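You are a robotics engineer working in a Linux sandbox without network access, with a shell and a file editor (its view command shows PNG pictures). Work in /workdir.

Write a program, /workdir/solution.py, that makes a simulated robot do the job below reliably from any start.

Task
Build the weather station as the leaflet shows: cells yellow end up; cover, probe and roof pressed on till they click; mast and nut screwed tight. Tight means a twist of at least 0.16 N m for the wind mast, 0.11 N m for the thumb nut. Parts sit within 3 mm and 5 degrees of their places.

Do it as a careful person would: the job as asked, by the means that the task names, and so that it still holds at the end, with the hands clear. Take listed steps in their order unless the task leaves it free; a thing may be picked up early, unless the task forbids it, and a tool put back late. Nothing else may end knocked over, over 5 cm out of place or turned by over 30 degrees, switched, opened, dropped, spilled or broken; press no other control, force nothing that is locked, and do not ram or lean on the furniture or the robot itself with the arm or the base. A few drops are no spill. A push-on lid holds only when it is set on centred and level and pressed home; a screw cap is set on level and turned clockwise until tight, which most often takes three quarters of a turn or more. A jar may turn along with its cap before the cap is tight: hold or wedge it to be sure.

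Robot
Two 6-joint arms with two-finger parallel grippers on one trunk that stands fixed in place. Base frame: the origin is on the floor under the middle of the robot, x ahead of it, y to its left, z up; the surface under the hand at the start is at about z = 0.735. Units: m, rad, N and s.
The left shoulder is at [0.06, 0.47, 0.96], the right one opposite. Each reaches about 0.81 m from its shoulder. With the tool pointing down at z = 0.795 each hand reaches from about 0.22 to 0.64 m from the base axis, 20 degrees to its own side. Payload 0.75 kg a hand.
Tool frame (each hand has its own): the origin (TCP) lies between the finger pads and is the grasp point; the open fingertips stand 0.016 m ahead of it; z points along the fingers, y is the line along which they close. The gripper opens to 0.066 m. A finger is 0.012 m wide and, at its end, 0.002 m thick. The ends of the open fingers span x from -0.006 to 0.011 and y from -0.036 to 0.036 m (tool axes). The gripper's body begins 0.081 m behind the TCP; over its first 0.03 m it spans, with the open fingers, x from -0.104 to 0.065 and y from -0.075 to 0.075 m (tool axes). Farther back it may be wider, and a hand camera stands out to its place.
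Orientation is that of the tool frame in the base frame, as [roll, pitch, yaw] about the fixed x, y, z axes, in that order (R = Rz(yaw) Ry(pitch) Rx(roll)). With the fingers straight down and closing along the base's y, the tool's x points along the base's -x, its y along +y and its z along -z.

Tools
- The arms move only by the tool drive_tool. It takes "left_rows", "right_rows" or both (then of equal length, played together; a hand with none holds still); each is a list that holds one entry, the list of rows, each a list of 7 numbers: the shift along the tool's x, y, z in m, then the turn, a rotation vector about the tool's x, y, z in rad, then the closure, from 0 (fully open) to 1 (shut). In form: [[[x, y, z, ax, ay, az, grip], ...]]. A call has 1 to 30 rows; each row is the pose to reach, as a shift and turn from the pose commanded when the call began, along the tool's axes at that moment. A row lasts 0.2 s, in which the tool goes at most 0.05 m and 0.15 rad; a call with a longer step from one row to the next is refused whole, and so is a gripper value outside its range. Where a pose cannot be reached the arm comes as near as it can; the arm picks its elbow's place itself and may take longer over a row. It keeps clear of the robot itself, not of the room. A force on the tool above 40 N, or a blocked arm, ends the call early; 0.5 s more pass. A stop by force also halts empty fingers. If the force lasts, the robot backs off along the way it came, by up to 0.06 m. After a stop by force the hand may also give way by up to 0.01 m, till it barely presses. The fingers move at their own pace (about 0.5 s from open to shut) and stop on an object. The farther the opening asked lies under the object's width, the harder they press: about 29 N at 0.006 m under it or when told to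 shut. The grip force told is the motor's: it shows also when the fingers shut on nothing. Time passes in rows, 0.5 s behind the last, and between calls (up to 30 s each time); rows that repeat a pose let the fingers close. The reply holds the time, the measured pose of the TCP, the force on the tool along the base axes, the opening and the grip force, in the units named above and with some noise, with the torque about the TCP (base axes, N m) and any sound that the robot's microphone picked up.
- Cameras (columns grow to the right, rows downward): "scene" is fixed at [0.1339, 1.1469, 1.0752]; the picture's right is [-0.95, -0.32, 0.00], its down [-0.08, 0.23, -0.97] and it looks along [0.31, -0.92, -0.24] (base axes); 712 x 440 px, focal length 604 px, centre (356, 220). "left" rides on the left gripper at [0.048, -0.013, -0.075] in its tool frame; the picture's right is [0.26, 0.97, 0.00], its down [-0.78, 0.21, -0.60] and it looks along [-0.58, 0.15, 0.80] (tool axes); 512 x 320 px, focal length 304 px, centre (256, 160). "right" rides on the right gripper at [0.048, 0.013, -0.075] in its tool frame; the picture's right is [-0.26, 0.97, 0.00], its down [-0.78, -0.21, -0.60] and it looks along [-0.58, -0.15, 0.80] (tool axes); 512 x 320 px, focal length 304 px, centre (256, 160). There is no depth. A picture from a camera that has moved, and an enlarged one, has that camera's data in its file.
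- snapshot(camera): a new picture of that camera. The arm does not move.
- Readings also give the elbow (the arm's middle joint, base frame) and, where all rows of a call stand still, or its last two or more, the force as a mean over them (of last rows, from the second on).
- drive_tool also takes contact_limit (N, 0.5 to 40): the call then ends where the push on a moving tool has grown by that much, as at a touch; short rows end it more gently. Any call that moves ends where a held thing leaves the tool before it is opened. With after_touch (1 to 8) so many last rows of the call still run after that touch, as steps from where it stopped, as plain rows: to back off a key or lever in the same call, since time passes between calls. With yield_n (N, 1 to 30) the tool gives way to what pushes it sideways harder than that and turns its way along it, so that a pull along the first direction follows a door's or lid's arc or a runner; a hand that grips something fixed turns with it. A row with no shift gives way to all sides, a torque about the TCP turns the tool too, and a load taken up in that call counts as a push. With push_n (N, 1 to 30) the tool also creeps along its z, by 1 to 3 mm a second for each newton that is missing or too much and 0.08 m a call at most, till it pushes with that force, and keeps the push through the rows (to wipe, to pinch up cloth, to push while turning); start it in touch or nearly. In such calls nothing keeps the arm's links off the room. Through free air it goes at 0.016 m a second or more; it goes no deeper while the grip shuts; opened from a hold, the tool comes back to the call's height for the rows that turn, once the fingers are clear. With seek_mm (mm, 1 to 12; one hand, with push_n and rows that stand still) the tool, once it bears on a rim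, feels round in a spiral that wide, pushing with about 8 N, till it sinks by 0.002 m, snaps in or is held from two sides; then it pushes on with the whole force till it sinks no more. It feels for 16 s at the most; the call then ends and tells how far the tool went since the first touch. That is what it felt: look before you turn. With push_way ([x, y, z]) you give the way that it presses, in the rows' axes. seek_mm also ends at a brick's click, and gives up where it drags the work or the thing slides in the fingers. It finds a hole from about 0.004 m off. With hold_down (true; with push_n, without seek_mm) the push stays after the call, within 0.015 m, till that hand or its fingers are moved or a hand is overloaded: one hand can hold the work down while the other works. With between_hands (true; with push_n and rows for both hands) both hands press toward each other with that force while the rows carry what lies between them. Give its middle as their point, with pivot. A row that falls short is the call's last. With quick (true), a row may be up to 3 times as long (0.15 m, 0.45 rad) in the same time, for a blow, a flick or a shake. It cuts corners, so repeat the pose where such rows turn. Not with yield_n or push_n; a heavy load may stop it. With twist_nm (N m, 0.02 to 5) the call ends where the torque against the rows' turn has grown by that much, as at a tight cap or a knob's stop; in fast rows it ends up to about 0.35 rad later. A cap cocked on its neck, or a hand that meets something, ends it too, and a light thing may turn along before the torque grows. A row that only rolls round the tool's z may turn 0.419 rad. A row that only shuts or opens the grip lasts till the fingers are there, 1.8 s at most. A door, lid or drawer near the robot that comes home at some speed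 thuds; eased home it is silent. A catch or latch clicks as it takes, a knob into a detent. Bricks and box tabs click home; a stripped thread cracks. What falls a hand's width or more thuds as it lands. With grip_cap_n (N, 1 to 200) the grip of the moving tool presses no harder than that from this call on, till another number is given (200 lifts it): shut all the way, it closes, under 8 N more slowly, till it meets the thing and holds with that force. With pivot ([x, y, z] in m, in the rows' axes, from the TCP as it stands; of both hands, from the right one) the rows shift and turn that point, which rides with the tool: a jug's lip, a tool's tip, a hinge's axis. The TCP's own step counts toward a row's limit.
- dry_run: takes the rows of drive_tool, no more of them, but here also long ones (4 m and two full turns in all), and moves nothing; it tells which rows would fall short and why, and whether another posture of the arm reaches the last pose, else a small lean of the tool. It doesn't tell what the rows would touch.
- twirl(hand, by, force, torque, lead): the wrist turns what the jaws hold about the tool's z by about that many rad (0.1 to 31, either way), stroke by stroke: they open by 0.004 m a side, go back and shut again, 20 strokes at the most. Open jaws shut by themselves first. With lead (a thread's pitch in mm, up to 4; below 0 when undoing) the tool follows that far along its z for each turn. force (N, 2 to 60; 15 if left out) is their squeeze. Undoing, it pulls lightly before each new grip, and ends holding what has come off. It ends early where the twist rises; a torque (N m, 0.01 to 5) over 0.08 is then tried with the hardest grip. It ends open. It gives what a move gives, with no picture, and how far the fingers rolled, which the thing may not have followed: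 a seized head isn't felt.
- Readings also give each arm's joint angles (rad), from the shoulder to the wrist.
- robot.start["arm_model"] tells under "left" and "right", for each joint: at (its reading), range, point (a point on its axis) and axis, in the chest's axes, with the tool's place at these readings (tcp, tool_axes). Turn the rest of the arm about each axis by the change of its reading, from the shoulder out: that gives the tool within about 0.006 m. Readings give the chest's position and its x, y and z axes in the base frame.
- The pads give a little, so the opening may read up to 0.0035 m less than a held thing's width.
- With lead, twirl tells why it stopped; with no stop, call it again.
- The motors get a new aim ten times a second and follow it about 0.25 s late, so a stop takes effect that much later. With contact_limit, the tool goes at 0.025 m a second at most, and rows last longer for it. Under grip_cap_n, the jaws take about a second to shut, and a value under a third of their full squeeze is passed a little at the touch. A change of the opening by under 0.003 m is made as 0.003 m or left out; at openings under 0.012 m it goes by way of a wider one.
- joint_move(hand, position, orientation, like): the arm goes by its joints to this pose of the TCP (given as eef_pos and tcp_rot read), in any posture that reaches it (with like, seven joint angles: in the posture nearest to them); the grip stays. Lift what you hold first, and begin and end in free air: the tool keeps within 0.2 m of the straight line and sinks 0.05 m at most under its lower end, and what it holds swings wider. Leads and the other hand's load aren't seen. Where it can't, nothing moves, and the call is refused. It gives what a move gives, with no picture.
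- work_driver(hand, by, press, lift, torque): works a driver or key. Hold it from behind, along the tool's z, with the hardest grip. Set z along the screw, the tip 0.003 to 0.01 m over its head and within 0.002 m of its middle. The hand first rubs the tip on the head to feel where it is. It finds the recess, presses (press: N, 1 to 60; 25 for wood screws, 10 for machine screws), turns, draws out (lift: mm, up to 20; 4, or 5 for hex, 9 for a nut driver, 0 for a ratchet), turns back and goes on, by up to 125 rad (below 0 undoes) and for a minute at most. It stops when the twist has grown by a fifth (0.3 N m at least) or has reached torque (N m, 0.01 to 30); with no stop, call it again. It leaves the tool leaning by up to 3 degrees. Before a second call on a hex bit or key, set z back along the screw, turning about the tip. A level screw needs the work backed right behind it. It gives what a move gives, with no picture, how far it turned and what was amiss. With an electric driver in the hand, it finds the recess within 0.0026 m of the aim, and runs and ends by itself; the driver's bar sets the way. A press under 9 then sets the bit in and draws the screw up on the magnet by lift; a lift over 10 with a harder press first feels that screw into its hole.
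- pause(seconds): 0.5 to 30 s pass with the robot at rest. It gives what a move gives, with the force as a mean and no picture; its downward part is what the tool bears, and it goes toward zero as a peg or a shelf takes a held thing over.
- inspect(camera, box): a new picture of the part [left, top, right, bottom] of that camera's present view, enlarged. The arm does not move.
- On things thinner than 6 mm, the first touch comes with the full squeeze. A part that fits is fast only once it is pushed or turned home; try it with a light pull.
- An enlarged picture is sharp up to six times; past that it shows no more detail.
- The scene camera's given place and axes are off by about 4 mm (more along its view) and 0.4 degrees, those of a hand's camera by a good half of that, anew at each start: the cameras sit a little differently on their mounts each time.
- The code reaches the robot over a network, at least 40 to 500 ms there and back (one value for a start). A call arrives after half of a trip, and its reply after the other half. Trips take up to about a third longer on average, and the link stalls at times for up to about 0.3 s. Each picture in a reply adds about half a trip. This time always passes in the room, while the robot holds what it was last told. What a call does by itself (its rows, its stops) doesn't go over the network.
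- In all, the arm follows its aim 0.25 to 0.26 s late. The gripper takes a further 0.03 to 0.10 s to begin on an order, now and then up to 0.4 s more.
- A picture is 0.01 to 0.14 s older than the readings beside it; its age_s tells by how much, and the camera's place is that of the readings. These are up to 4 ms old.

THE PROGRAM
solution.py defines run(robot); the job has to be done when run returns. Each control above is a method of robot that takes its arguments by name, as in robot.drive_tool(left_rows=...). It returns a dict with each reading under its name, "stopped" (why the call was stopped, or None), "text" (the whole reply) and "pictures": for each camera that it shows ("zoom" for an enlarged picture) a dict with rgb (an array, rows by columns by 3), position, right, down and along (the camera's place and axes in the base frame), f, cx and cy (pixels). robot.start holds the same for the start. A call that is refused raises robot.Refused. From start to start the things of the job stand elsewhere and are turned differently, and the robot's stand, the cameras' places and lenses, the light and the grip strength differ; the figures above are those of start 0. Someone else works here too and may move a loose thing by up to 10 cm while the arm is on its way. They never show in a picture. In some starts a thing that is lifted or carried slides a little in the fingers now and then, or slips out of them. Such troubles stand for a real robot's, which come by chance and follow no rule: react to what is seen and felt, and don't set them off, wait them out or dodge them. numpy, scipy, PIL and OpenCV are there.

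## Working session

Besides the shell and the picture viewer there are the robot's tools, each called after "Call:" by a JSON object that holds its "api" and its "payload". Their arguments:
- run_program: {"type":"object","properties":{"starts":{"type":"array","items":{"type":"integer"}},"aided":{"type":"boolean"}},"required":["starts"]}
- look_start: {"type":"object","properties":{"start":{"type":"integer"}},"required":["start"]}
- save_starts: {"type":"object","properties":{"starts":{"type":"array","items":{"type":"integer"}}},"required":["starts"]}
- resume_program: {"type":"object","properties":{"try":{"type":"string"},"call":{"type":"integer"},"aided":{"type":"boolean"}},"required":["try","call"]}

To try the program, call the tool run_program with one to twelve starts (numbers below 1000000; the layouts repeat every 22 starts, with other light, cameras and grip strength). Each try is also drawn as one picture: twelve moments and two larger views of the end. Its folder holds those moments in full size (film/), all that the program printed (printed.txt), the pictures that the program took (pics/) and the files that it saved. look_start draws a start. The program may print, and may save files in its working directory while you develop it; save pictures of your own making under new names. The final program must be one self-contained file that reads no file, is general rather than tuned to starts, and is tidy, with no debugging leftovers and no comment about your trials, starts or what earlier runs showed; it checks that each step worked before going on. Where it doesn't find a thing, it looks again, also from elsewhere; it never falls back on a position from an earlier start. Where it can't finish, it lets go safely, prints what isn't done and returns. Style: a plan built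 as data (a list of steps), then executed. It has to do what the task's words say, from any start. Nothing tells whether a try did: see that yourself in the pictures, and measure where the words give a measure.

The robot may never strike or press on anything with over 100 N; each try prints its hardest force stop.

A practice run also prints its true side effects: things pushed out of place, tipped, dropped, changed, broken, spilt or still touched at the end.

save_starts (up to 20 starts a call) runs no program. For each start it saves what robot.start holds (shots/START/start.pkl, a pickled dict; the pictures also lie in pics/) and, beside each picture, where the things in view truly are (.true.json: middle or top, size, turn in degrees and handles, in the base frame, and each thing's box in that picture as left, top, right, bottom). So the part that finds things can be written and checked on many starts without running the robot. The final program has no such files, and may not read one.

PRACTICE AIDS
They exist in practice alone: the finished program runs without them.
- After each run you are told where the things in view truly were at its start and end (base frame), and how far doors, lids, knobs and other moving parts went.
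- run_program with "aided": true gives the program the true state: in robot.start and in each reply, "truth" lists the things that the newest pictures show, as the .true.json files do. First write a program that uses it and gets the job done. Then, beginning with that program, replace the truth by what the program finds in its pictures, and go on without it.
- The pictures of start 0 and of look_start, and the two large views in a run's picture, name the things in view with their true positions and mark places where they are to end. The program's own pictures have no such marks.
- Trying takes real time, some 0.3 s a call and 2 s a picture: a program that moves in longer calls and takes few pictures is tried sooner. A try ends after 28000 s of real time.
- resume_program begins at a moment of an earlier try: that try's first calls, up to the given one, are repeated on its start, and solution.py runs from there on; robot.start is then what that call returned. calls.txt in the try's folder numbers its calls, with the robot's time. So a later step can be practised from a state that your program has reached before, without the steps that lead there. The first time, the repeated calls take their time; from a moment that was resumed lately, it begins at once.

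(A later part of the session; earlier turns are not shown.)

```bash
cd /workdir && cat src/k_build.py
```

```text
# ------------------------------------------------------------------ building

HOVER, STRAY, TIPPED, PERCHED = 12 * MM, 3.5 * MM, 8 * DEG, 20 * DEG
TOP_PUSH, SEATED, CENTRED, SQUARE, ROUNDS = 32.0, 2.3 * MM, 3 * MM, 4.5 * DEG, 9
AWKWARD, SWING_COST, SWINGS = 4.0, 1.5, (-16, -12, -8, 8, 12, 16)


def note(*_):
    pass


def keep(*_):
    pass


def sample(thing, count=40):
    return apply(thing.T, thing.shape.skin[::max(1, len(thing.shape.skin) // count)])


def credit(thing, support, views, scene):
    """How well the pictures bear out a fitted part, from 0 to 1."""
    share, count = support
    return share * min(count / 12, 1) * colouring(thing, views, scene, unseen=1.0)


def slips(T, hand):
    """A held part's pose, and those to which it may have slid or tipped between the pads."""
    across = hand[:3, 1]
    return [T] + [shifted(T, slip * MM * way) for slip in (-7, 7) for way in (UP, np.cross(UP, across))] \
        + [turned(T, tip * DEG * across, apply(hand, PAD)) for tip in (-7, 7, -16, 16, -28, 28)]


def best_fit(thing, guesses, spread, views, scene):
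    """Fits a part from one guess after another, the likeliest first, and keeps the best; returns its credit."""
    trials = []
    for number, T in enumerate(guesses):
        thing.T = T
        support = fit({thing: belief(thing, *spread)}, views, scene, (7, 5, 3, 2, 1.2, 0.8), 0.8 * MM)[thing]
        trials.append((credit(thing, support, views, scene) * (0.93 if number else 1), number, thing.T))
    worth, _, thing.T = max(trials)
    note("  trials", np.array([t[0] for t in trials]))
    return worth


class Builder(Bench):
    """Takes the parts, puts them in their places and checks them there."""

    def __init__(self, robot):
        super().__init__(robot)
        self.mishaps = Trouble, robot.Refused
        self.placed, self.fast = None, False    # this step's part once it is on, and whether it has clicked or is tight
        self.windings = 0                       # how many of its twists it has been through
        self.upset, self.stale = False, True    # whether the hands have to be freed, and the parts to be found anew
        self.swings, self.swings_left = [], 3   # the sockets by which the base is swung aside, and its poses before

    def host(self, step):
        return next(thing for thing in [self.base] + self.built if thing.kind == step.host)

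    def seat(self, step, height=0.0, turn=0.0):
        """A level pose over the step's place, along the axis of its host."""
        return pose(apply(self.host(step).T, np.array(step.place) * MM + height * UP), self.base.T[:3, :3] @ rot_z(turn))

    def offset(self, step, thing):
        """Where a part's foot is, seen from its seat."""
        return apply(inv(self.seat(step)), thing.T[:3, 3])

    def squared(self, step, thing, height):
        """The pose nearest to a part's own in which it stands straight, so far over its seat."""
        axes = self.seat(step)[:3, :3]
        turn = heading(axes.T @ rot(swing(thing.T[:3, 2], axes[:, 2])) @ thing.T[:3, 0])
        return self.seat(step, height, math.pi * round(turn / math.pi) if thing.kind == "cover" else turn)

    # Measuring

    def close_views(self, ball, points, elevation, side=None):
        """Two pictures by the nearer hand's camera, and all that may show in them."""
        arm = min(self.arms, key=lambda arm: norm(ball[0] - arm.shoulder))
        self.park(arm.other)
        if arm.drift > MOST_DRIFT:
            self.park(arm)
        return self.views_of(arm, ball, points, elevation, side), self.scene(arm)

    def examine(self, thing):
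        """Fits a loose part to new close pictures."""
        side = thing.T[:3, 2] if thing.kind in ("cover", "tube") and lean(thing.T) > 0.5 else None
        views, scene = self.close_views((thing.middle, thing.shape.radius + 12 * MM), sample(thing), 38 * DEG, side)
        before = thing.T.copy()
        fit({thing: resting_belief(thing, self.mat, 4 * MM)}, views, scene, (6, 4, 2.5, 1.5), MM)
        support = fit({thing: grounded_belief(thing, self.mat)}, views, scene, (2.5, 1.5, 0.8, 0.5), 0.7 * MM)[thing]
        note("examine", thing.kind, support, credit(thing, support, views, scene), d6(before, thing.T), mm(thing.middle), lean(thing.T) / DEG)
        keep("look_" + thing.kind, views, [thing], scene)
        if credit(thing, support, views, scene) < 0.25:
            raise Trouble(f"the {thing.kind} is not where it was")
        if thing.kind == "cover":
            note("openness", openness(thing, views))
            if (openness(thing, views) or 0) < 0:
                turn_over(thing)

    def track(self, step, views, scene):
        """Follows the base, which may slide, and lays the pictures true on the step's host."""
        host, prior = self.host(step), belief(self.base, (1.5 * MM, 1.5 * MM, FIXED), (FIXED, FIXED, 0.006))
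        before, v0 = self.base.T.copy(), [v.T for v in views]
        share, _ = fit({self.base: prior}, views, scene, (3, 2, 1.2), 2.5 * MM, self.riders(self.base), 10 * MM)[self.base]
        hs = fit({host: belief(host)}, views, scene, (3, 2, 1.2), 2 * MM, self.riders(host), 7 * MM)
        note("  track", share, hs[host], "base", d6(before, self.base.T), "slips", *[mm((inv(a) @ v.T)[:2, 3]) for a, v in zip(v0, views)])
        if share < 0.35:
            keep("lost", views, [self.base, host], scene)
            raise Trouble("the station is not where it was")

    def riders(self, host):
        return [thing for thing in self.built if thing is not self.placed and host.kind in ("base", HOSTS[thing.kind])]

    def measure_load(self, step, arm):
        """Looks at the held part over its seat with both cameras, and notes how it sits in the hand."""
        thing, host, watcher = arm.load, self.host(step), arm.other
        entry, top = self.seat(step, step.travel * MM)[:3, 3], apply(thing.T, [0, 0, min(thing.shape.height, 0.08)])
        radius = max(norm(top - entry) / 2 + 16 * MM, min(thing.shape.radius, 0.05) + 8 * MM)
        points = np.vstack([sample(thing, 30), entry + circle(12 * MM, 0, 12)])
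        views = self.views_of(watcher, ((entry + top) / 2 - UP * 8 * MM, radius), points, 20 * DEG) + [arm.look()]
        scene, before = self.scene(watcher), thing.T
        self.track(step, views, scene)
        best_fit(thing, slips(before, arm.hand), (3 * MM, (0.05, 0.15, 0.05), arm.hand[:3, :3]), views, scene)
        beliefs = {host: belief(host), thing: belief(thing, MM, 0.02)}
        support = fit(beliefs, views, scene, (2, 1.2, 0.8, 0.5), MM, self.riders(host))
        note("measure", support[thing], credit(thing, support[thing], views, scene), support[host], "in hand", d6(inv(arm.hand) @ before, inv(arm.hand) @ thing.T), "open", thing.kind == "cover" and openness(thing, views))
        keep("hover_" + thing.kind, views, [thing, host], scene)
        if credit(thing, support[thing], views, scene) < 0.2:
            thing.T = before
            raise Trouble(f"the {thing.kind} does not show in the fingers as it should")
        arm.hold(thing)

    def check(self, step):
        """Looks at the part that has been put on; returns how high it stands over its seat, or None if it is askew."""
        thing, host, span = self.placed, self.host(step), step.travel * MM + self.placed.shape.height
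        ball = self.seat(step, span / 2)[:3, 3], max(span / 2, thing.shape.radius) + 14 * MM
        expected = np.clip(self.offset(step, thing)[2], 0, step.travel * MM)
        thing.T = self.squared(step, thing, expected)
        views, scene = self.close_views(ball, sample(thing), 24 * DEG)
        self.track(step, views, scene)
        guesses = [pose((0, 0, height)) for height in np.r_[expected, np.arange(0, step.travel + 6, 6) * MM]]
        guesses += [pose(rotation=rot_z(turn * DEG)) for turn in SPINS.get(thing.kind, ())]
        guesses += [pose((0, 0, (step.travel - 2) * MM), rot(tip)) for tip in circle(PERCHED, 0, 8)]
        home, spread = self.squared(step, thing, 0.0), ((1.5 * MM, 1.5 * MM, 3 * MM), (0.05, 0.05, 0.2))
        worth = best_fit(thing, home @ guesses, spread, views, scene)
        beliefs = {host: belief(host), thing: belief(thing, *spread)}
        fit(beliefs, views, scene, (2.5, 1.5, 0.8, 0.5), 1.5 * MM, self.riders(host))
        offset, tilt = self.offset(step, thing), lean(inv(home) @ thing.T)
        note("check", thing.kind, worth, mm(offset), tilt / DEG)
        keep("done_" + thing.kind, views, [thing, host], scene)
        if worth < 0.22:
            self.built.remove(thing)
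            self.placed = None
            raise Trouble(f"the {thing.kind} is not in its place")
        if max(tilt / SQUARE, norm(offset[:2]) / CENTRED) > (2 if self.fast or step.twists else 1):
            return None
        if not (step.clicks and self.fast):     # what has clicked keeps its slant
            thing.T = self.squared(step, thing, offset[2] if offset[2] > SEATED else 0.0)
        return offset[2]

    # Carrying

    def reach(self, thing, hold):
        """Brings the open fingers round a part, or the shut ones over it; returns the hand's pose there."""
        arm = hold.arm
        self.park(arm.other)
        arm.open_to(hold.style.opening)
        self.go(arm, arm.joints(thing.T @ hold.grip @ pose(hold.away)))
        if hold.style.span:
            views, scene, before = [arm.look()], self.scene(arm), thing.T.copy()
            support = fit({thing: belief(thing, 0.8 * MM, 0.005)}, views, scene, (3.5, 2, 1.2, 0.8), 0.3 * MM)[thing]
            note("pre", support, credit(thing, support, views, scene), d6(before, thing.T))
            keep("pre_" + thing.kind, views, [thing], scene)
            if thing is not self.placed and credit(thing, support, views, scene) < 0.2:
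                raise Trouble(f"the {thing.kind} is not where it was")
        arm.engaged = hold
        if not arm.settle(thing.T @ hold.grip, PAD, np.array([1.3, 1.3, 1.2]) * MM):
            raise Trouble(f"the fingers cannot get at the {thing.kind}")
        return thing.T @ hold.grip

    def shut_on(self, thing, arm):
        arm.open_to(0)
        if not arm.grips:
            note("width", mm(arm.width))
            raise Trouble(f"the fingers did not get the {thing.kind}")

    def pick(self, thing, hold, rise):
        arm = hold.arm
        hand = self.reach(thing, hold)
        self.shut_on(thing, arm)
        note("shut", mm(arm.width), hold.style.span, d6(arm.hand, hand))
        if thing is self.placed:
            self.loose.append(self.built.pop())
            self.placed = None
        across, middle = arm.hand[:3, 1], apply(thing.T, [0, 0, apply(hold.grip, PAD)[2]])
        thing.T = shifted(thing.T, across * (across @ (arm.hand[:3, 3] - middle)))
        arm.hold(thing)
        arm.slide(shifted(arm.hand, UP * rise))

    def carry(self, arm, sites):
        """Takes the held part over the site that suits its hand best; returns the hand's pose at that site."""
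        turns = [pose(rotation=rot_z(turn * DEG)) for turn in range(0, 360, 180 if arm.load.kind == "cover" else 5)]
        holds = [(site.best(arm, arm.engaged.style, site.thing.T @ turns @ inv(arm.grip)), site) for site in sites]
        hold, site = min(holds, key=lambda pair: pair[0].cost, default=(Hold(math.inf), None))
        if hold.arm is None:
            raise Trouble(f"the {arm.load.kind} cannot be set down as it is held")
        hand, arm.engaged = site.thing.T @ hold.grip, hold
        self.go(arm, arm.joints(shifted(hand, UP * site.rise)))
        return hand

    def set_down(self, arm, sites):
        hand = self.carry(arm, sites)
        hand = shifted(hand, -UP * heights_over_ground(apply(hand @ arm.grip, arm.load.shape.points), self.mat).min())
        if arm.settle(shifted(hand, 5 * MM * UP), PAD, 3 * MM):
            for _, push in itertools.islice(arm.descent(PAD, apply(hand, PAD)[2]), 12):
                if push > 2 or arm.hand[2, 3] < hand[2, 3] - 2 * MM:
                    break
        note("down", d6(arm.hand, hand))
        arm.let_go()

    def fetch(self, step):
        """Takes the step's part, if need be anew by way of a stage; returns the arm that holds it, and its goal."""
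        candidates = [self.placed] if self.placed else [thing for thing in self.loose if thing.kind == step.part]
        if not candidates:
            raise Trouble(f"the {step.part} is nowhere to be seen")
        thing = min(candidates, key=lambda thing: max(self.pick_cost(thing), AWKWARD) + norm(self.offset(step, thing)))
        top = step.travel * MM + HOVER
        for _ in range(4):
            if not self.placed:
                self.examine(thing)
            rooms, rise = self.rooms(thing), max(top - self.offset(step, thing)[2], HOVER) if self.placed else LIFT
            goal = Site(thing.at(self.seat(step)), rooms, top, self.seat(step, 0, -step.first_turn), spins=True)
            hold, site = first_leg(Site(thing, rooms, rise), goal, lambda: self.stages(thing, rooms))
            note("hold", hold.arm.name, hold.style.tilt / DEG, hold.style, hold.cost, "direct" if site is goal else site.thing.T[:3, 3])
            self.pick(thing, hold, rise)
            if site is goal:
                return hold.arm, goal
            self.set_down(hold.arm, [site])
        raise Trouble(f"no hand gets a useful hold on the {step.part}")

    # Making room

    def foreseen(self, kind):
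        """The bench as it will be when the last part of a kind has its turn."""
        steps = PLAN[:max(number for number, step in enumerate(PLAN) if step.part == kind)]
        bench = self.imagined(base=self.base.at(self.swings[0][1] if self.swings else self.base.T), built=[],
                              loose=[t for t in self.loose if all(t.kind != step.part for step in steps)])
        for step in steps:
            bench.built.append(Thing(step.part, bench.seat(step)))
        return bench

    def in_the_way(self, base):
        return [t for t in self.loose if base.shape.distance(apply(inv(base.T) @ t.T, t.shape.skin)).min() < 10 * MM]

    def best_swing(self, thing):
        """The base's pose in which a part is easiest to take: the cost, the socket that swings it there, and the base."""
        ways = [(self.pick_cost(thing), None, self.base)]
        for socket, angle in itertools.product(SOCKETS, SWINGS if self.swings_left else ()):
            far_end = apply(self.base.T, [-1.35 * SOCKETS[socket], 0, 0])
            base = self.base.at(turned(self.base.T, angle * DEG * UP, far_end))
            if base.T[0, 3] < self.base.T[0, 3]:
                fuss = SWING_COST + abs(angle) * DEG + len(self.in_the_way(base))
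                ways.append((self.imagined(base=base).pick_cost(thing) + fuss, socket, base))
        return min(ways, key=lambda way: way[0])

    def swing_base(self, socket, T):
        """Takes the base by a socket and draws it round to a pose."""
        base = self.base
        hold = best_hold(Site(base, self.rooms(base), end=T, spot=socket))
        note("swing", socket, hold.arm.name, hold.style.tilt / DEG, hold.cost, d6(base.T, T))
        arm, lead = hold.arm, np.zeros(3)
        self.reach(base, hold)
        self.shut_on(base, arm)
        grip = inv(base.T) @ arm.hand
        for _ in range(8):
            arm.slide(shifted(T @ grip, lead), free=False)
            miss = difference(arm.hand, T @ grip)[:3] * [1, 1, 0]
            note("  drag", d6(arm.hand, T @ grip), mm(lead), arm.force, mm(arm.width))
            if norm(miss) < MM:
                break
            lead = np.clip(lead + 0.7 * miss, -0.03, 0.03)
        arm.ease()
        self.move_station(T)
        arm.let_go()

    def put_aside(self, thing, *planned):
        """Carries a loose part to free ground in front."""
        rooms = self.rooms(thing)
        start = Site(thing, rooms)
        ways = [cheapest_way(start, stage, []) for stage in self.stages(thing, rooms, *planned)]
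        for hold, stage in min(ways, key=lambda way: way[0], default=(math.inf, []))[1]:
            note("aside", thing.kind, hold.arm.name, hold.style, hold.cost, stage.thing.T[:3, 3])
            self.pick(thing, hold, LIFT)
            self.set_down(hold.arm, [stage])

    def make_room(self):
        """Brings to the front what the growing station would shut in; tells whether that has moved the base.

        If the base itself is in the hand's way, it is swung aside, and back again once the parts are out.
        """
        for thing in self.loose:
            later = self.foreseen(thing.kind).pick_cost(thing)
            if later > AWKWARD and self.best_swing(thing)[0] < later - 1:
                self.examine(thing)
                cost, socket, base = self.best_swing(thing)
                note("shut in", thing.kind, later, cost, socket)
                if socket:
                    for other in self.in_the_way(base):
                        self.examine(other)
                        self.put_aside(other, base)
                    before, self.swings_left = self.base.T, self.swings_left - 1
                    self.swing_base(socket, base.T)
                    self.swings.append((socket, before))
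                    return True
                self.put_aside(thing)
        swung = bool(self.swings)
        if swung:
            self.swing_base(*self.swings.pop())
        return swung

    # Fitting together

    def lower(self, step, arm, patience):
        """Lowers the held part toward its seat; tells whether it got far enough to be let go.

        Until it is inside its guide, it is pushed with no more than `patience`.
        """
        arm.clicked, inside = False, False
        for reply, push in itertools.islice(arm.descent(arm.grip[:3, 3], self.seat(step)[2, 3]), 60):
            height = self.offset(step, arm.load)[2]
            inside = height < (step.travel - 2.5) * MM or arm.clicked
            home = arm.clicked if step.clicks else inside and push > 2 if step.twists else push and height < 1.8 * MM
            if home or reply["stopped"] or push > (step.force if inside else patience) or height < -3 * MM:
                break
        note("lowered", inside, arm.clicked, mm(self.offset(step, arm.load)))
        if not inside:
            keep("blocked_" + step.part, [arm.other.look(arm.load.T[:3, 3], 0.03)], [arm.load, self.host(step)], self.scene(arm.other))
        arm.ease()
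        if not arm.grips:
            raise Trouble(f"the {step.part} has left the fingers")
        return inside if step.twists or step.pressable else height < 2 * SEATED

    def lift_off(self, step, arm):
        arm.slide(shifted(arm.hand, UP * max(step.travel * MM + HOVER - self.offset(step, arm.load)[2], 3 * MM)))

    def put_on(self, step):
        """Lines the part up over its seat and lowers it, anew if it meets a rim; a screw gets its first turn."""
        arm, goal = self.fetch(step)
        self.carry(arm, [goal])
        for patience in step.force * np.array([0.5, 0.5, 0.75, 1]):
            self.measure_load(step, arm)
            if lean(arm.load.T) > TIPPED:
                self.carry(arm, [goal])
                self.measure_load(step, arm)
            hand = self.squared(step, arm.load, (step.travel + 3) * MM) @ inv(arm.grip)
            aligned = arm.settle(hand, arm.grip[:3, 3], np.array([0.7, 0.7, 2]) * MM)
            note("aligned", aligned, mm(self.offset(step, arm.load)))
            if aligned and self.lower(step, arm, patience):
                break
            self.lift_off(step, arm)
        else:
            raise Trouble(f"the {step.part} does not go in")
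        if step.first_turn:
            arm.orbit(shifted(arm.hand, -2 * MM * UP), self.seat(step)[:3, 3], -step.first_turn)
            arm.ease()
        self.leave_on(arm)
        self.fast = step.clicks and arm.clicked

    def leave_on(self, arm):
        self.placed, self.fast, self.windings = arm.load, False, 0
        self.loose.remove(arm.load)
        self.built.append(arm.load)
        arm.let_go()

    def press(self, step):
        """Presses the part home with shut fingers on its top; tells whether it clicked."""
        thing = self.placed
        hold = best_hold(Site(thing, self.rooms(thing), spot=f"{thing.kind} top"))
        note("press", hold.arm.name, hold.style.tilt / DEG, hold.cost)
        arm, touch = hold.arm, apply(self.reach(thing, hold), PAD)[2] - TOP_GAP * MM
        floor, arm.clicked = touch - self.offset(step, thing)[2] - 6 * MM, False
        for reply, push in itertools.islice(arm.descent(PAD, touch), 60):
            if arm.clicked or reply["stopped"] or push > TOP_PUSH or apply(arm.hand, PAD)[2] < floor:
                break
        arm.ease()
        arm.let_go()
        return arm.clicked

    def sight(self, arm):
        """Finds the screw between the open fingers anew, as the arm's readings have it in this posture."""
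        thing, views, scene = self.placed, [arm.look()], self.scene(arm)
        before = thing.T
        prior = belief(thing, (2.5 * MM, 2.5 * MM, 0.6 * MM), 0.001)
        support = fit({thing: prior}, views, scene, (6, 4, 2.5, 1.5, 0.8), 0.3 * MM)[thing]
        note("  sight", support, credit(thing, support, views, scene), mm(thing.T[:3, 3] - before[:3, 3]))
        thing.T = shifted(before, thing.T[:3, 3] - before[:3, 3])
        if credit(thing, support, views, scene) < 0.2:
            keep("sight_" + thing.kind, views, [thing], scene)
            raise Trouble(f"the {thing.kind} does not show between the fingers")

    def wind(self, step, spot, twist, turns):
        """Turns the screw clockwise in strokes; tells whether it came to resist with this twist within so many turns.

        Strokes with open fingers teach the arm its slack at both ends, and the twist of its own friction.
        """
        thing = self.placed
        hold, back, forth = widest_sweep(Site(thing.at(self.squared(step, thing, 0.0)), self.rooms(thing), spot=spot))
        note("wind", spot, hold.arm.name, hold.style.tilt / DEG, back / DEG, forth / DEG, mm(self.offset(step, thing)))
        thing.T, arm = self.squared(step, thing, np.clip(self.offset(step, thing)[2], 0, step.travel * MM)), hold.arm
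        self.park(arm)
        self.reach(thing, hold)
        slack, idle, firm, tight = {back: arm.bias, forth: arm.bias}, [], [], False

        def swing_open(end):
            arm.bias = slack[end]
            arm.orbit(thing.T @ hold.grip, thing.T[:3, 3], end, free=True)
            slack[end] = arm.bias

        while not tight and len(firm) * (back - forth) < turns * 2 * math.pi:
            swing_open(back)
            self.sight(arm)
            pads = apply(thing.T @ hold.grip, PAD)
            miss = apply(arm.hand, PAD) - pads
            if len(idle) < 3 or norm(apply(arm.hand, PAD) - pads) > STRAY:
                swing_open(forth)
                idle.append(arm.torque[2])
                note("  idle", mm(miss), arm.torque[2], mm(apply(arm.hand, PAD) - pads))
                if len(idle) > len(firm) + 9:
                    raise Trouble(f"the fingers cannot follow the {thing.kind}")
                continue
            self.shut_on(thing, arm)
            axis, arm.bias = pads + arm.hand[:3, 1] * (arm.hand[:3, 1] @ (arm.hand[:3, 3] - pads)), slack[forth]
            h0 = arm.hand
            arm.orbit(shifted(arm.hand, -MM * UP), axis, forth - back)
            firm.append(arm.torque[2] - np.median(idle) > twist)
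            tight = firm[-1] and any(firm[-3:-1])
            note("  STROKE", len(firm), "FIRM" if firm[-1] else "", f"a={rotvec(arm.hand[:3, :3] @ h0[:3, :3].T)[2] / DEG:.0f}", arm.torque[2] - np.median(idle), "miss", mm(miss), "end", mm(apply(arm.hand @ inv(h0), axis) - axis), mm(arm.width), "at", mm(self.offset(step, thing)))
            arm.open_to(hold.style.opening)
        swing_open(back)
        arm.orbit(thing.T @ hold.grip, thing.T[:3, 3], 0.0)
        arm.let_go()
        return tight

    # Seeing a step through

    def free_hands(self, step):
        """Sets down what is still held, and takes both hands out of the way."""
        for arm in self.arms:
            if arm.engaged:
                arm.ease()
            over_seat = arm.load and norm(self.offset(step, arm.load)[:2]) < 20 * MM
            if arm.load and arm.grips:
                if over_seat:
                    self.lift_off(step, arm)
                self.park(arm.other)
                self.set_down(arm, self.stages(arm.load, {arm: self.room(arm, alone=True)}))
            elif over_seat:
                self.leave_on(arm)
            elif arm.engaged:
                arm.let_go()
        self.park(self.arms[1])
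        for arm in self.arms:
            if not self.park(arm):
                arm.slide(shifted(arm.hand, LIFT * UP))
                raise Trouble(f"the {arm.name} hand finds no way out")
        self.upset = False

    def advance(self, step):
        """Does what the step needs next; tells whether it is seen to be done."""
        if self.upset:
            self.free_hands(step)
        if not self.placed:
            while self.stale:
                self.take_stock(collections.Counter(s.part for s in PLAN) - collections.Counter(t.kind for t in self.built))
                self.stale = self.make_room()
            self.put_on(step)
        height = self.check(step)
        if height is None:
            self.put_on(step)
        elif step.twists and (height > SEATED or not self.fast):
            stage = step.twists[self.windings % len(step.twists)]
            self.fast = self.wind(step, *stage) and stage is step.twists[-1]
            self.windings += 1
        elif height < SEATED and (self.fast or not step.clicks):
            return True
        elif step.pressable:
            self.fast |= self.press(step)
        else:
            self.put_on(step)
        return False

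    def carry_out(self, step):
        """Works at a step until it is done, starting afresh after a mishap; tells whether that worked."""
        self.placed, self.fast = None, False
        for _ in range(ROUNDS):
            try:
                if self.advance(step):
                    return True
            except self.mishaps as mishap:
                print(f"{step.part}: {mishap}")
                note("TROUBLE", step.part, mishap)
                self.upset = self.stale = True
        return False

    def withdraw(self, step):
        for _ in range(3):
            try:
                return self.free_hands(step)
            except self.mishaps as mishap:
                print(f"withdrawing: {mishap}")


def run(robot):
    builder = Builder(robot)
    left = list(itertools.dropwhile(builder.carry_out, PLAN))
    builder.withdraw((left or PLAN)[0])
    print("Not done: " + ", ".join(step.part for step in left) if left else "The weather station is built.")
```

```bash
cd /workdir && cat src/a_base.py src/f_arm.py src/j_plan.py
```

```text
"""Builds the weather station of the leaflet with two arms.

The hands first survey the table; the same pictures calibrate both arms.  Every
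part is a small solid model that is fitted to the pictures, whether it lies on
the table, sits in a hand or is already in place.  PLAN lists the steps.

Poses are 4x4 matrices in the calibrated base frame; units are m, rad, N and s.
"""
import collections
import copy
import functools
import heapq
import itertools
import math
from dataclasses import dataclass

import cv2
import numpy as np
from scipy import ndimage
from scipy.spatial import ConvexHull, cKDTree
from scipy.spatial.transform import Rotation

MM = 0.001
DEG = math.pi / 180
UP = np.array([0.0, 0.0, 1.0])
HANDS = ("left", "right")


class Trouble(Exception):
    """A step did not work out; the message says why."""


# ------------------------------------------------------------------ geometry

def rot_x(a):
    c, s = math.cos(a), math.sin(a)
    return np.array([[1, 0, 0], [0, c, -s], [0, s, c]])


def rot_y(a):
    c, s = math.cos(a), math.sin(a)
    return np.array([[c, 0, s], [0, 1, 0], [-s, 0, c]])


def rot_z(a):
    c, s = math.cos(a), math.sin(a)
    return np.array([[c, -s, 0], [s, c, 0], [0, 0, 1]])


def rot(vector):
    return cv2.Rodrigues(np.asarray(vector, float))[0]


def rotvec(matrix):
    return Rotation.from_matrix(matrix).as_rotvec()


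def pose(position=(0, 0, 0), rotation=None):
    T = np.eye(4)
    T[:3, 3] = position
    if rotation is not None:
        T[:3, :3] = rotation
    return T


def inv(T):
    return pose(-T[:3, :3].T @ T[:3, 3], T[:3, :3].T)


def apply(T, points):
    return np.asarray(points) @ T[:3, :3].T + T[:3, 3]


def shifted(T, shift):
    T = T.copy()
    T[..., :3, 3] += shift
    return T


def turned(T, vector, about):
    """T turned by a rotation vector about a point."""
    R = rot(vector)
    return pose(about + R @ (T[:3, 3] - about), R @ T[:3, :3])


def between(A, B, share):
    turn = rotvec(B[:3, :3] @ A[:3, :3].T)
    return pose(A[:3, 3] + share * (B[:3, 3] - A[:3, 3]), rot(share * turn) @ A[:3, :3])


def difference(A, B):
    """The shift and the turn that lead from pose A to pose B."""
    return np.r_[B[:3, 3] - A[:3, 3], rotvec(B[:3, :3] @ A[:3, :3].T)]


def norm(v):
    return float(np.linalg.norm(v))


def unit(v):
    return np.asarray(v, float) / max(norm(v), 1e-12)


def swing(a, b):
    """The shortest rotation vector that takes direction a to direction b."""
    axis = np.cross(a, b)
    if norm(axis) < 1e-9:
        axis = np.cross(a, [0.6, 0.8, 0.0]) if np.dot(a, b) < 0 else axis
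    return unit(axis) * math.atan2(norm(np.cross(a, b)), np.dot(a, b))


def heading(v):
    return math.atan2(v[1], v[0])


def lean(T):
    """The angle between a pose's z axis and the vertical."""
    return math.acos(np.clip(T[2, 2], -1, 1))


def pointing(azimuth, tilt=0.0, roll=0.0):
    """Tool axes: fingers down, then tipped by `tilt` toward `azimuth`."""
    return rot_z(azimuth) @ rot_y(math.pi - tilt) @ rot_z(roll)


def skew(v):
    S = np.zeros(v.shape[:-1] + (3, 3))
    S[..., 0, 1], S[..., 0, 2], S[..., 1, 2] = -v[..., 2], v[..., 1], -v[..., 0]
    return S - np.swapaxes(S, -1, -2)


# ---------------------------------------------------------------- kinematics

PEDESTAL, UPPER_ARM, FOREARM, WRIST, ELBOW_OFFSET = 0.127, 0.30594, 0.3, 0.1997, 0.1974
# The part of each joint's range that is used; it keeps off the singular postures.
JOINT_LOW = np.array([-1.75, -1.2, 0.30, -2.3, 0.20, -2.95])
JOINT_HIGH = np.array([1.75, 1.19, 2.7, 2.3, 2.12, 2.95])
FULL_OPENING = 0.066


def arm_points(shoulder, q):
    """Elbow, wrist centre and forearm axes at joint angles q."""
    A, upper, fore = rot_z(q[0]), q[1] + ELBOW_OFFSET, q[1] + q[2]
    elbow = shoulder + UPPER_ARM * A @ [math.sin(upper), 0, math.cos(upper)]
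    wrist = elbow + FOREARM * A @ [math.sin(fore), 0, math.cos(fore)]
    return elbow, wrist, A @ rot_y(fore)


def forward(shoulder, q):
    _, wrist, R = arm_points(shoulder, q)
    R = R @ rot_z(q[3]) @ rot_y(q[4]) @ rot_z(q[5])
    return pose(wrist + WRIST * R[:, 2], R)


def inverse(shoulder, T):
    """Elbow-up joint angles for one pose or an array of them; beyond its reach the arm comes out straight."""
    x, y, z = np.moveaxis(T[..., :3, 3] - WRIST * T[..., :3, 2] - shoulder, -1, 0)
    out, base = np.hypot(x, y), np.arctan2(y, x)
    span = np.hypot(out, z)
    upper = np.arctan2(out, z) - np.arccos(np.minimum((UPPER_ARM ** 2 + span ** 2 - FOREARM ** 2) / (2 * UPPER_ARM * span), 1))
    fore = np.arctan2(out - UPPER_ARM * np.sin(upper), z - UPPER_ARM * np.cos(upper))
    (cb, cf), (sb, sf), (ex, ey, ez) = np.cos([base, fore]), np.sin([base, fore]), np.moveaxis(T[..., :3, :3], (-2, -1), (0, 1))
    ahead = cb * ex + sb * ey
    u, v, w = cf * ahead[2] - sf * ez[2], cb * ey[2] - sb * ex[2], sf * ahead + cf * ez
    return np.stack([base, upper - ELBOW_OFFSET, fore - upper + ELBOW_OFFSET,
                     np.arctan2(v, u), np.arctan2(np.hypot(u, v), w[2]), np.arctan2(w[1], -w[0])], -1)


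def joint_margin(q):
    return np.minimum(q - JOINT_LOW, JOINT_HIGH - q).min(-1)


def camera_pose(picture):
    axes = np.array([picture["right"], picture["down"], picture["along"]], float).T
    u, _, vt = np.linalg.svd(axes)
    return pose(picture["position"], u @ vt)


# ---------------------------------------------------------------------- arms

ROW_SHIFT, ROW_TURN, MOST_ROWS = 0.045, 0.14, 30
MOST_DRIFT = 25                                     # calls, after which the commanded pose is no longer known well
STIFFNESS = np.array([45, 240, 200, 22, 37, 15])    # of the joints, in N m per rad
SPRING, STRIDE_PUSH = 400, 1.5                      # a hand's upward give in N per m, and the push of a blocked step
CLICKS = ("snap", "click")
SWOOP, LEAST_TURN = 12 * MM, np.array([0.005, 0.012, 0.010, 0.008, 0.008, 0.008])


def limb(start, end):
    return Thing("limb", pose(start, rot(swing(UP, unit(end - start)))), LIMB)


def cut_short(reply):
    return reply["stopped"] or "out of reach" in reply["text"]


class Arm:
    """One arm with its hand, its camera and the part that it holds."""

    def __init__(self, robot, name):
        start = robot.start
        self.robot, self.name, self.side = robot, name, 1 if name == "left" else -1
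        self.shoulder = np.add(start["arm_model"][name]["point"][1], start["chest position"])
        self.adopt(np.zeros(17))
        self.closure, self.clicked, self.other = 0.0, False, None
        self.load = self.grip = self.engaged = None     # the held part, its pose in the hand, and the Hold in use
        self.take(start)
        self.aim, self.bias, self.drift = self.read, np.zeros(6), math.inf
        picture = start["pictures"][name]
        self.mount = self.given_mount = inv(self.read) @ camera_pose(picture)
        self.lens, self.frame = picture["f"], np.array(np.shape(picture["rgb"])[1::-1])
        self.gain = np.ones(3, np.float32)

    def adopt(self, errors):
        """Takes on a calibration: joint offsets, the camera's shift and turn, and the stand's shift and tilt."""
        self.errors, self.stand = errors, self.stand_at(errors)

    def stand_at(self, errors):
        return shifted(turned(np.eye(4), np.r_[errors[15:], 0], self.shoulder - PEDESTAL * UP), errors[12:15])

    def take(self, reply):
        rotation = Rotation.from_euler("xyz", reply[f"{self.name}_tcp_rot"]).as_matrix()
        self.read, self.width = pose(reply[f"{self.name}_eef_pos"], rotation), reply[f"{self.name}_width"]
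        self.force, self.torque = np.array(reply[f"{self.name}_ft_force"]), np.array(reply[f"{self.name}_torque"])
        self.clicked |= any(word in line for line in reply["text"].splitlines() if "heard" in line for word in CLICKS)
        if self.load:
            self.load.T = self.hand @ self.grip

    @property
    def q(self):
        return self.motors(self.read) + self.errors[:6]

    @property
    def hand(self):
        return self.hand_at(self.q)

    def hand_at(self, q):
        return self.stand @ forward(self.shoulder, q)

    def joints(self, T):
        """The true joint angles for one true pose of the hand, or an array of them."""
        return inverse(self.shoulder, inv(self.stand) @ T)

    def motors(self, T):
        """The joint angles that go with a pose as the robot reads it or is told it."""
        return inverse(self.shoulder, T)

    def hold(self, thing):
        """Notes that the hand holds this thing where it now is, or nothing."""
        self.load, self.grip = thing, thing and inv(self.hand) @ thing.T

    def body(self):
        elbow, wrist, _ = arm_points(self.shoulder, self.q)
        return [Thing("hand", self.hand, hand_shape(round(self.width / MM))), limb(elbow, wrist), limb(self.shoulder, elbow)]

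    def in_range(self, q):
        return np.minimum(joint_margin(q), joint_margin(q - self.errors[:6]) + 0.05) > 0

    # Moving

    def play(self, aims):
        """Sends commanded poses as rows; returns the last reply."""
        for first in range(0, len(aims), MOST_ROWS):
            batch = aims[first:first + MOST_ROWS]
            steps = np.round([difference(np.eye(4), inv(self.aim) @ T) for T in batch], 4)
            rows = [step + [self.closure] for step in steps.tolist()]
            reply = self.robot.drive_tool(**{f"{self.name}_rows": [rows]})
            self.take(reply)
            self.other.take(reply)
            self.aim = self.aim @ pose(steps[-1, :3], rot(steps[-1, 3:]))
            self.drift += 1
            if cut_short(reply):
                self.aim, self.drift = self.read, math.inf
                break
        return reply

    def slack(self, q):
        """Each joint's usual sag, and half of its backlash."""
        reach = norm((forward(self.shoulder, q)[:3, 3] - self.shoulder)[:2])
        return np.array([0, 0.01 - 0.052 * reach, -0.010, 0, 0, 0]), np.array([0.003, 0.026 * reach, 0.005, 0, 0, 0])

    def rows_for(self, path, pace):
        """Commanded poses that lead through joint waypoints, and the way that each joint last turns."""
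        here, commands = self.q, [self.motors(self.aim)]
        lead = commands[0] - here
        for a, b in zip([here] + path, path):
            way = np.sign(b - a) * (np.abs(b - a) > 0.001)
            for q in (a, b):
                sag, backlash = self.slack(q)
                lead = np.where(way, sag + way * backlash + self.bias - self.errors[:6], lead)
                if q is b or np.abs(q + lead - commands[-1]).max() > 0.006:
                    commands.append(q + lead)
        aims = []
        for a, b in zip(commands, commands[1:]):
            for count in itertools.count(1):
                poses = [forward(self.shoulder, q) for q in np.linspace(a, b, count + 1)]
                steps = np.array([difference(A, B) for A, B in zip(poses, poses[1:])]).reshape(-1, 2, 3)
                if (np.linalg.norm(steps, axis=2) < pace * np.array([ROW_SHIFT, ROW_TURN])).all():
                    break
            aims += poses[1:]
        return aims, way

    def follow(self, path, pace=1.0, free=True):
        """Moves through joint waypoints.  In free air, what is missed teaches the arm its slack."""
        aims, way = self.rows_for(path, pace)
        reply = self.play(aims + aims[-1:])
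        if cut_short(reply):
            raise Trouble(f"the {self.name} arm fell short: {reply['stopped'] or 'out of reach'}")
        if free:
            miss = np.clip(path[-1] - self.q, -0.02, 0.02) * np.abs(way)
            self.bias = np.clip(self.bias + miss * [0.6, 0.6, 0.5, 0.4, 0.4, 0.4], -0.035, 0.035)

    def line(self, T, start=None):
        """Joint waypoints that take the hand straight to a pose."""
        start = self.hand if start is None else start
        step = difference(start, T)
        count = math.ceil(max(norm(step[:3]) / 0.012, norm(step[3:]) / 0.06, 1e-3))
        return list(self.joints(np.array([between(start, T, (k + 1) / count) for k in range(count)])))

    def slide(self, T, free=True):
        self.follow(self.line(T), 0.3, free)

    def rebase(self):
        """Commands an absolute pose, so that the rows that follow start from a known aim."""
        aim = forward(self.shoulder, self.motors(self.read) + self.slack(self.q)[0])
        mirror = np.where([1, 0, 0, 1, 0, 1], -self.side, 1)
        self.take(self.robot.joint_move(
            hand=self.name, position=aim[:3, 3].tolist(), like=np.insert(self.q * mirror, 2, 0).tolist(),
            orientation=Rotation.from_matrix(aim[:3, :3]).as_euler("xyz").tolist()))
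        self.aim, self.bias, self.drift = aim, np.zeros(6), 0

    def swoop(self, T, point):
        """Comes down on a pose with each joint turning one way; returns how far a point of the hand is off."""
        end, above = (self.joints(shifted(T, up * UP)) for up in (0, SWOOP))
        way = np.where(end - above > [0, -0.004, 0, 0, 0, 0], 1, -1)      # a shoulder that hardly turns comes from above
        start = end - way * np.maximum(np.abs(above - end), LEAST_TURN)
        self.follow(self.line(shifted(T, SWOOP * UP))[:-1] + [start, end], 0.15)
        note("    swoop", mm(apply(self.hand, point) - apply(T, point)), mm(self.bias))
        return apply(self.hand, point) - apply(T, point)

    def orbit(self, T, centre, angle, free=False):
        """Takes the hand round a vertical axis, to the pose T turned by this angle."""
        now = rotvec(self.hand[:3, :3] @ T[:3, :3].T)[2]
        angles = np.linspace(now, angle, 1 + math.ceil(abs(angle - now) / (0.85 * ROW_TURN)))[1:]
        self.follow([self.joints(turned(T, a * UP, centre)) for a in angles], free=free)

    def settle(self, T, point, tolerance, tries=7):
        """Comes down on a pose until a point of the hand is within a tolerance (x, y, z); tells whether it got there."""
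        self.swoop(shifted(T, 6 * MM * UP), point)
        for leniency in np.linspace(1, 2, tries):
            miss = self.swoop(T, point)
            if miss[2] > 5 * MM:
                break
            if norm(miss / tolerance) < leniency:
                return True
        return False

    def pressing(self, q, point):
        """The lead of each joint's aim that makes a point of the hand press down with one newton."""
        heights = [apply(forward(self.shoulder, q + d), point)[2] for d in np.vstack([1e-4 * np.eye(6), np.zeros(6)])]
        return (heights[6] - np.array(heights[:6])) / 1e-4 / STIFFNESS

    def descent(self, point, floor):
        """Goes on straight down step by step, the shorter the nearer a point of the hand is to the floor's height.

        What resists is met with a growing push on that point.  Yields each step's reply and the push that was in vain.
        """
        height = lambda: apply(self.hand, point)[2]
        top, lead = self.hand, self.motors(self.aim) - self.q
        start, force = height(), 0.0
        while True:
            before = height()
            stride = np.clip(min(start - before - 3 * MM, before - floor - 3 * MM), 2 * MM, 2 * MM if force else 7 * MM)
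            q = self.joints(shifted(top, (before - stride - start) * UP))
            aim = forward(self.shoulder, q + lead + force * self.pressing(q, point))
            reply = self.play([between(self.aim, aim, 0.5), aim, aim, aim])
            headway = before - height()
            note("    low", mm(apply(self.hand, point) - apply(top, point))[:2], mm(height() - floor), "f", force, "F", self.force @ rot_z(q[0]))
            stuck = headway < 0.5 * MM
            yield reply, (force + STRIDE_PUSH) * stuck
            force = min(1.25 * force + 1.2, force + 3) if stuck else max(force - SPRING * (headway - stride), 0.0) * (force > 0)

    def ease(self):
        """Takes all push out of the arm."""
        aim = forward(self.shoulder, self.q + self.slack(self.q)[0] + self.bias - self.errors[:6])
        self.play([between(self.aim, aim, share) for share in (0.3, 0.6, 1, 1)])

    def open_to(self, width):
        self.closure = float(np.clip(1 - width / FULL_OPENING, 0, 1))
        self.play([self.aim] * 2)

    @property
    def grips(self):
        """Whether the fingers stand as wide as the part that they are meant to hold."""
        return -5 < self.width / MM - self.engaged.style.span < 3

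    def let_go(self):
        """Opens the fingers, and draws the hand clear."""
        hold, self.engaged = self.engaged, None
        self.hold(None)
        self.open_to(hold.style.opening)
        self.slide(self.hand @ pose(hold.away))

    # Looking

    def camera_at(self, q, errors):
        hand = self.stand_at(errors) @ forward(self.shoulder, q + errors[:6])
        return hand @ pose(errors[6:9], rot(errors[9:12])) @ self.mount

    @property
    def true_mount(self):
        return pose(self.errors[6:9], rot(self.errors[9:12])) @ self.mount

    def look(self, middle=None, radius=None):
        """A new picture; if a ball is given, enlarged to show that ball."""
        if middle is None:
            reply = self.robot.snapshot(camera=self.name)
        else:
            x, y, z = apply(inv(self.hand @ self.true_mount), middle)
            half = np.clip(radius / max(z, 0.02) * self.lens / self.frame[1], 1 / 12, 1 / 2) * self.frame
            centre = np.clip(np.array([x, y]) / max(z, 0.02) * self.lens + self.frame / 2, half, self.frame - half)
            box = [int(round(edge)) for edge in np.r_[centre - half, centre + half]]
            reply = self.robot.inspect(camera=self.name, box=box)
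        picture = reply["pictures"][self.name if middle is None else "zoom"]
        q = self.motors(camera_pose(picture) @ inv(self.given_mount))
        view = View(picture["rgb"], picture["f"], (picture["cx"], picture["cy"]), np.eye(4), self, q)
        self.finish(view)
        return view

    def finish(self, view):
        """Gives a view its calibrated pose and colours, and masks the hand's own fingers."""
        view.T = self.true_mount
        own = [piece.points for piece in hand_shape(round(self.width / MM)).solids[:4]]
        view.free = ~view.cover(own, 3 * view.f / self.lens)
        view.T, view.gain = self.camera_at(view.q, self.errors), self.gain


# ------------------------------------------------------------------ the plan

@dataclass(frozen=True)
class Step:
    """A part goes on or into its host, down a guide of `travel` mm to `place` (mm, in the host's frame).

    The fingers that hold it push with up to `force`.  A part that `clicks` is pressed until it does.
    A screw gets a `first_turn` from the hand that brings it.  Its `twists` tell where it is held after that,
    the twist in N m up to which it is turned there, and the most turns.
    """
    part: str
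    host: str
    place: tuple
    travel: float
    force: float = 9.0
    clicks: bool = False
    first_turn: float = 0.0
    twists: tuple = ()

    @property
    def pressable(self):
        return f"{self.part} top" in GRIPS


PLAN = [
    Step("cell", "base", (HOLDER - CELL_STEP, 0, 26.5), 33.5, force=14),
    Step("cell", "base", (HOLDER + CELL_STEP, 0, 26.5), 33.5, force=14),
    Step("cover", "base", (HOLDER, 0, 27.1), 49, force=20, clicks=True),
    Step("probe", "base", (TEMP, 0, 27.5), 10, force=20, clicks=True),
    Step("louvre", "probe", (0, 0, 10), 62),
    Step("louvre", "probe", (0, 0, 23), 49),
    Step("louvre", "probe", (0, 0, 36), 36),
    Step("louvre", "probe", (0, 0, 49), 23),
    Step("roof", "probe", (0, 0, 62.5), 9.5, force=20, clicks=True),
    Step("tube", "base", (RAIN, 0, 26), 17.5),
    Step("funnel", "tube", (0, 0, 60), 10),
    Step("mast", "base", (WIND, 0, 27.5), 10, first_turn=20 * DEG,
         twists=(("mast", 0.12, 5.5), ("mast collar", 0.2, 1.5))),
    Step("rotor", "mast", (0, 0, 99), 71),
    Step("ring", "mast", (0, 0, 129), 41),
    Step("vane", "mast", (0, 0, 137.3), 32.7),
    Step("nut", "mast", (0, 0, 162), 12, first_turn=45 * DEG, twists=(("nut", 0.14, 9),)),
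]
HOSTS = {step.part: step.host for step in PLAN}
```

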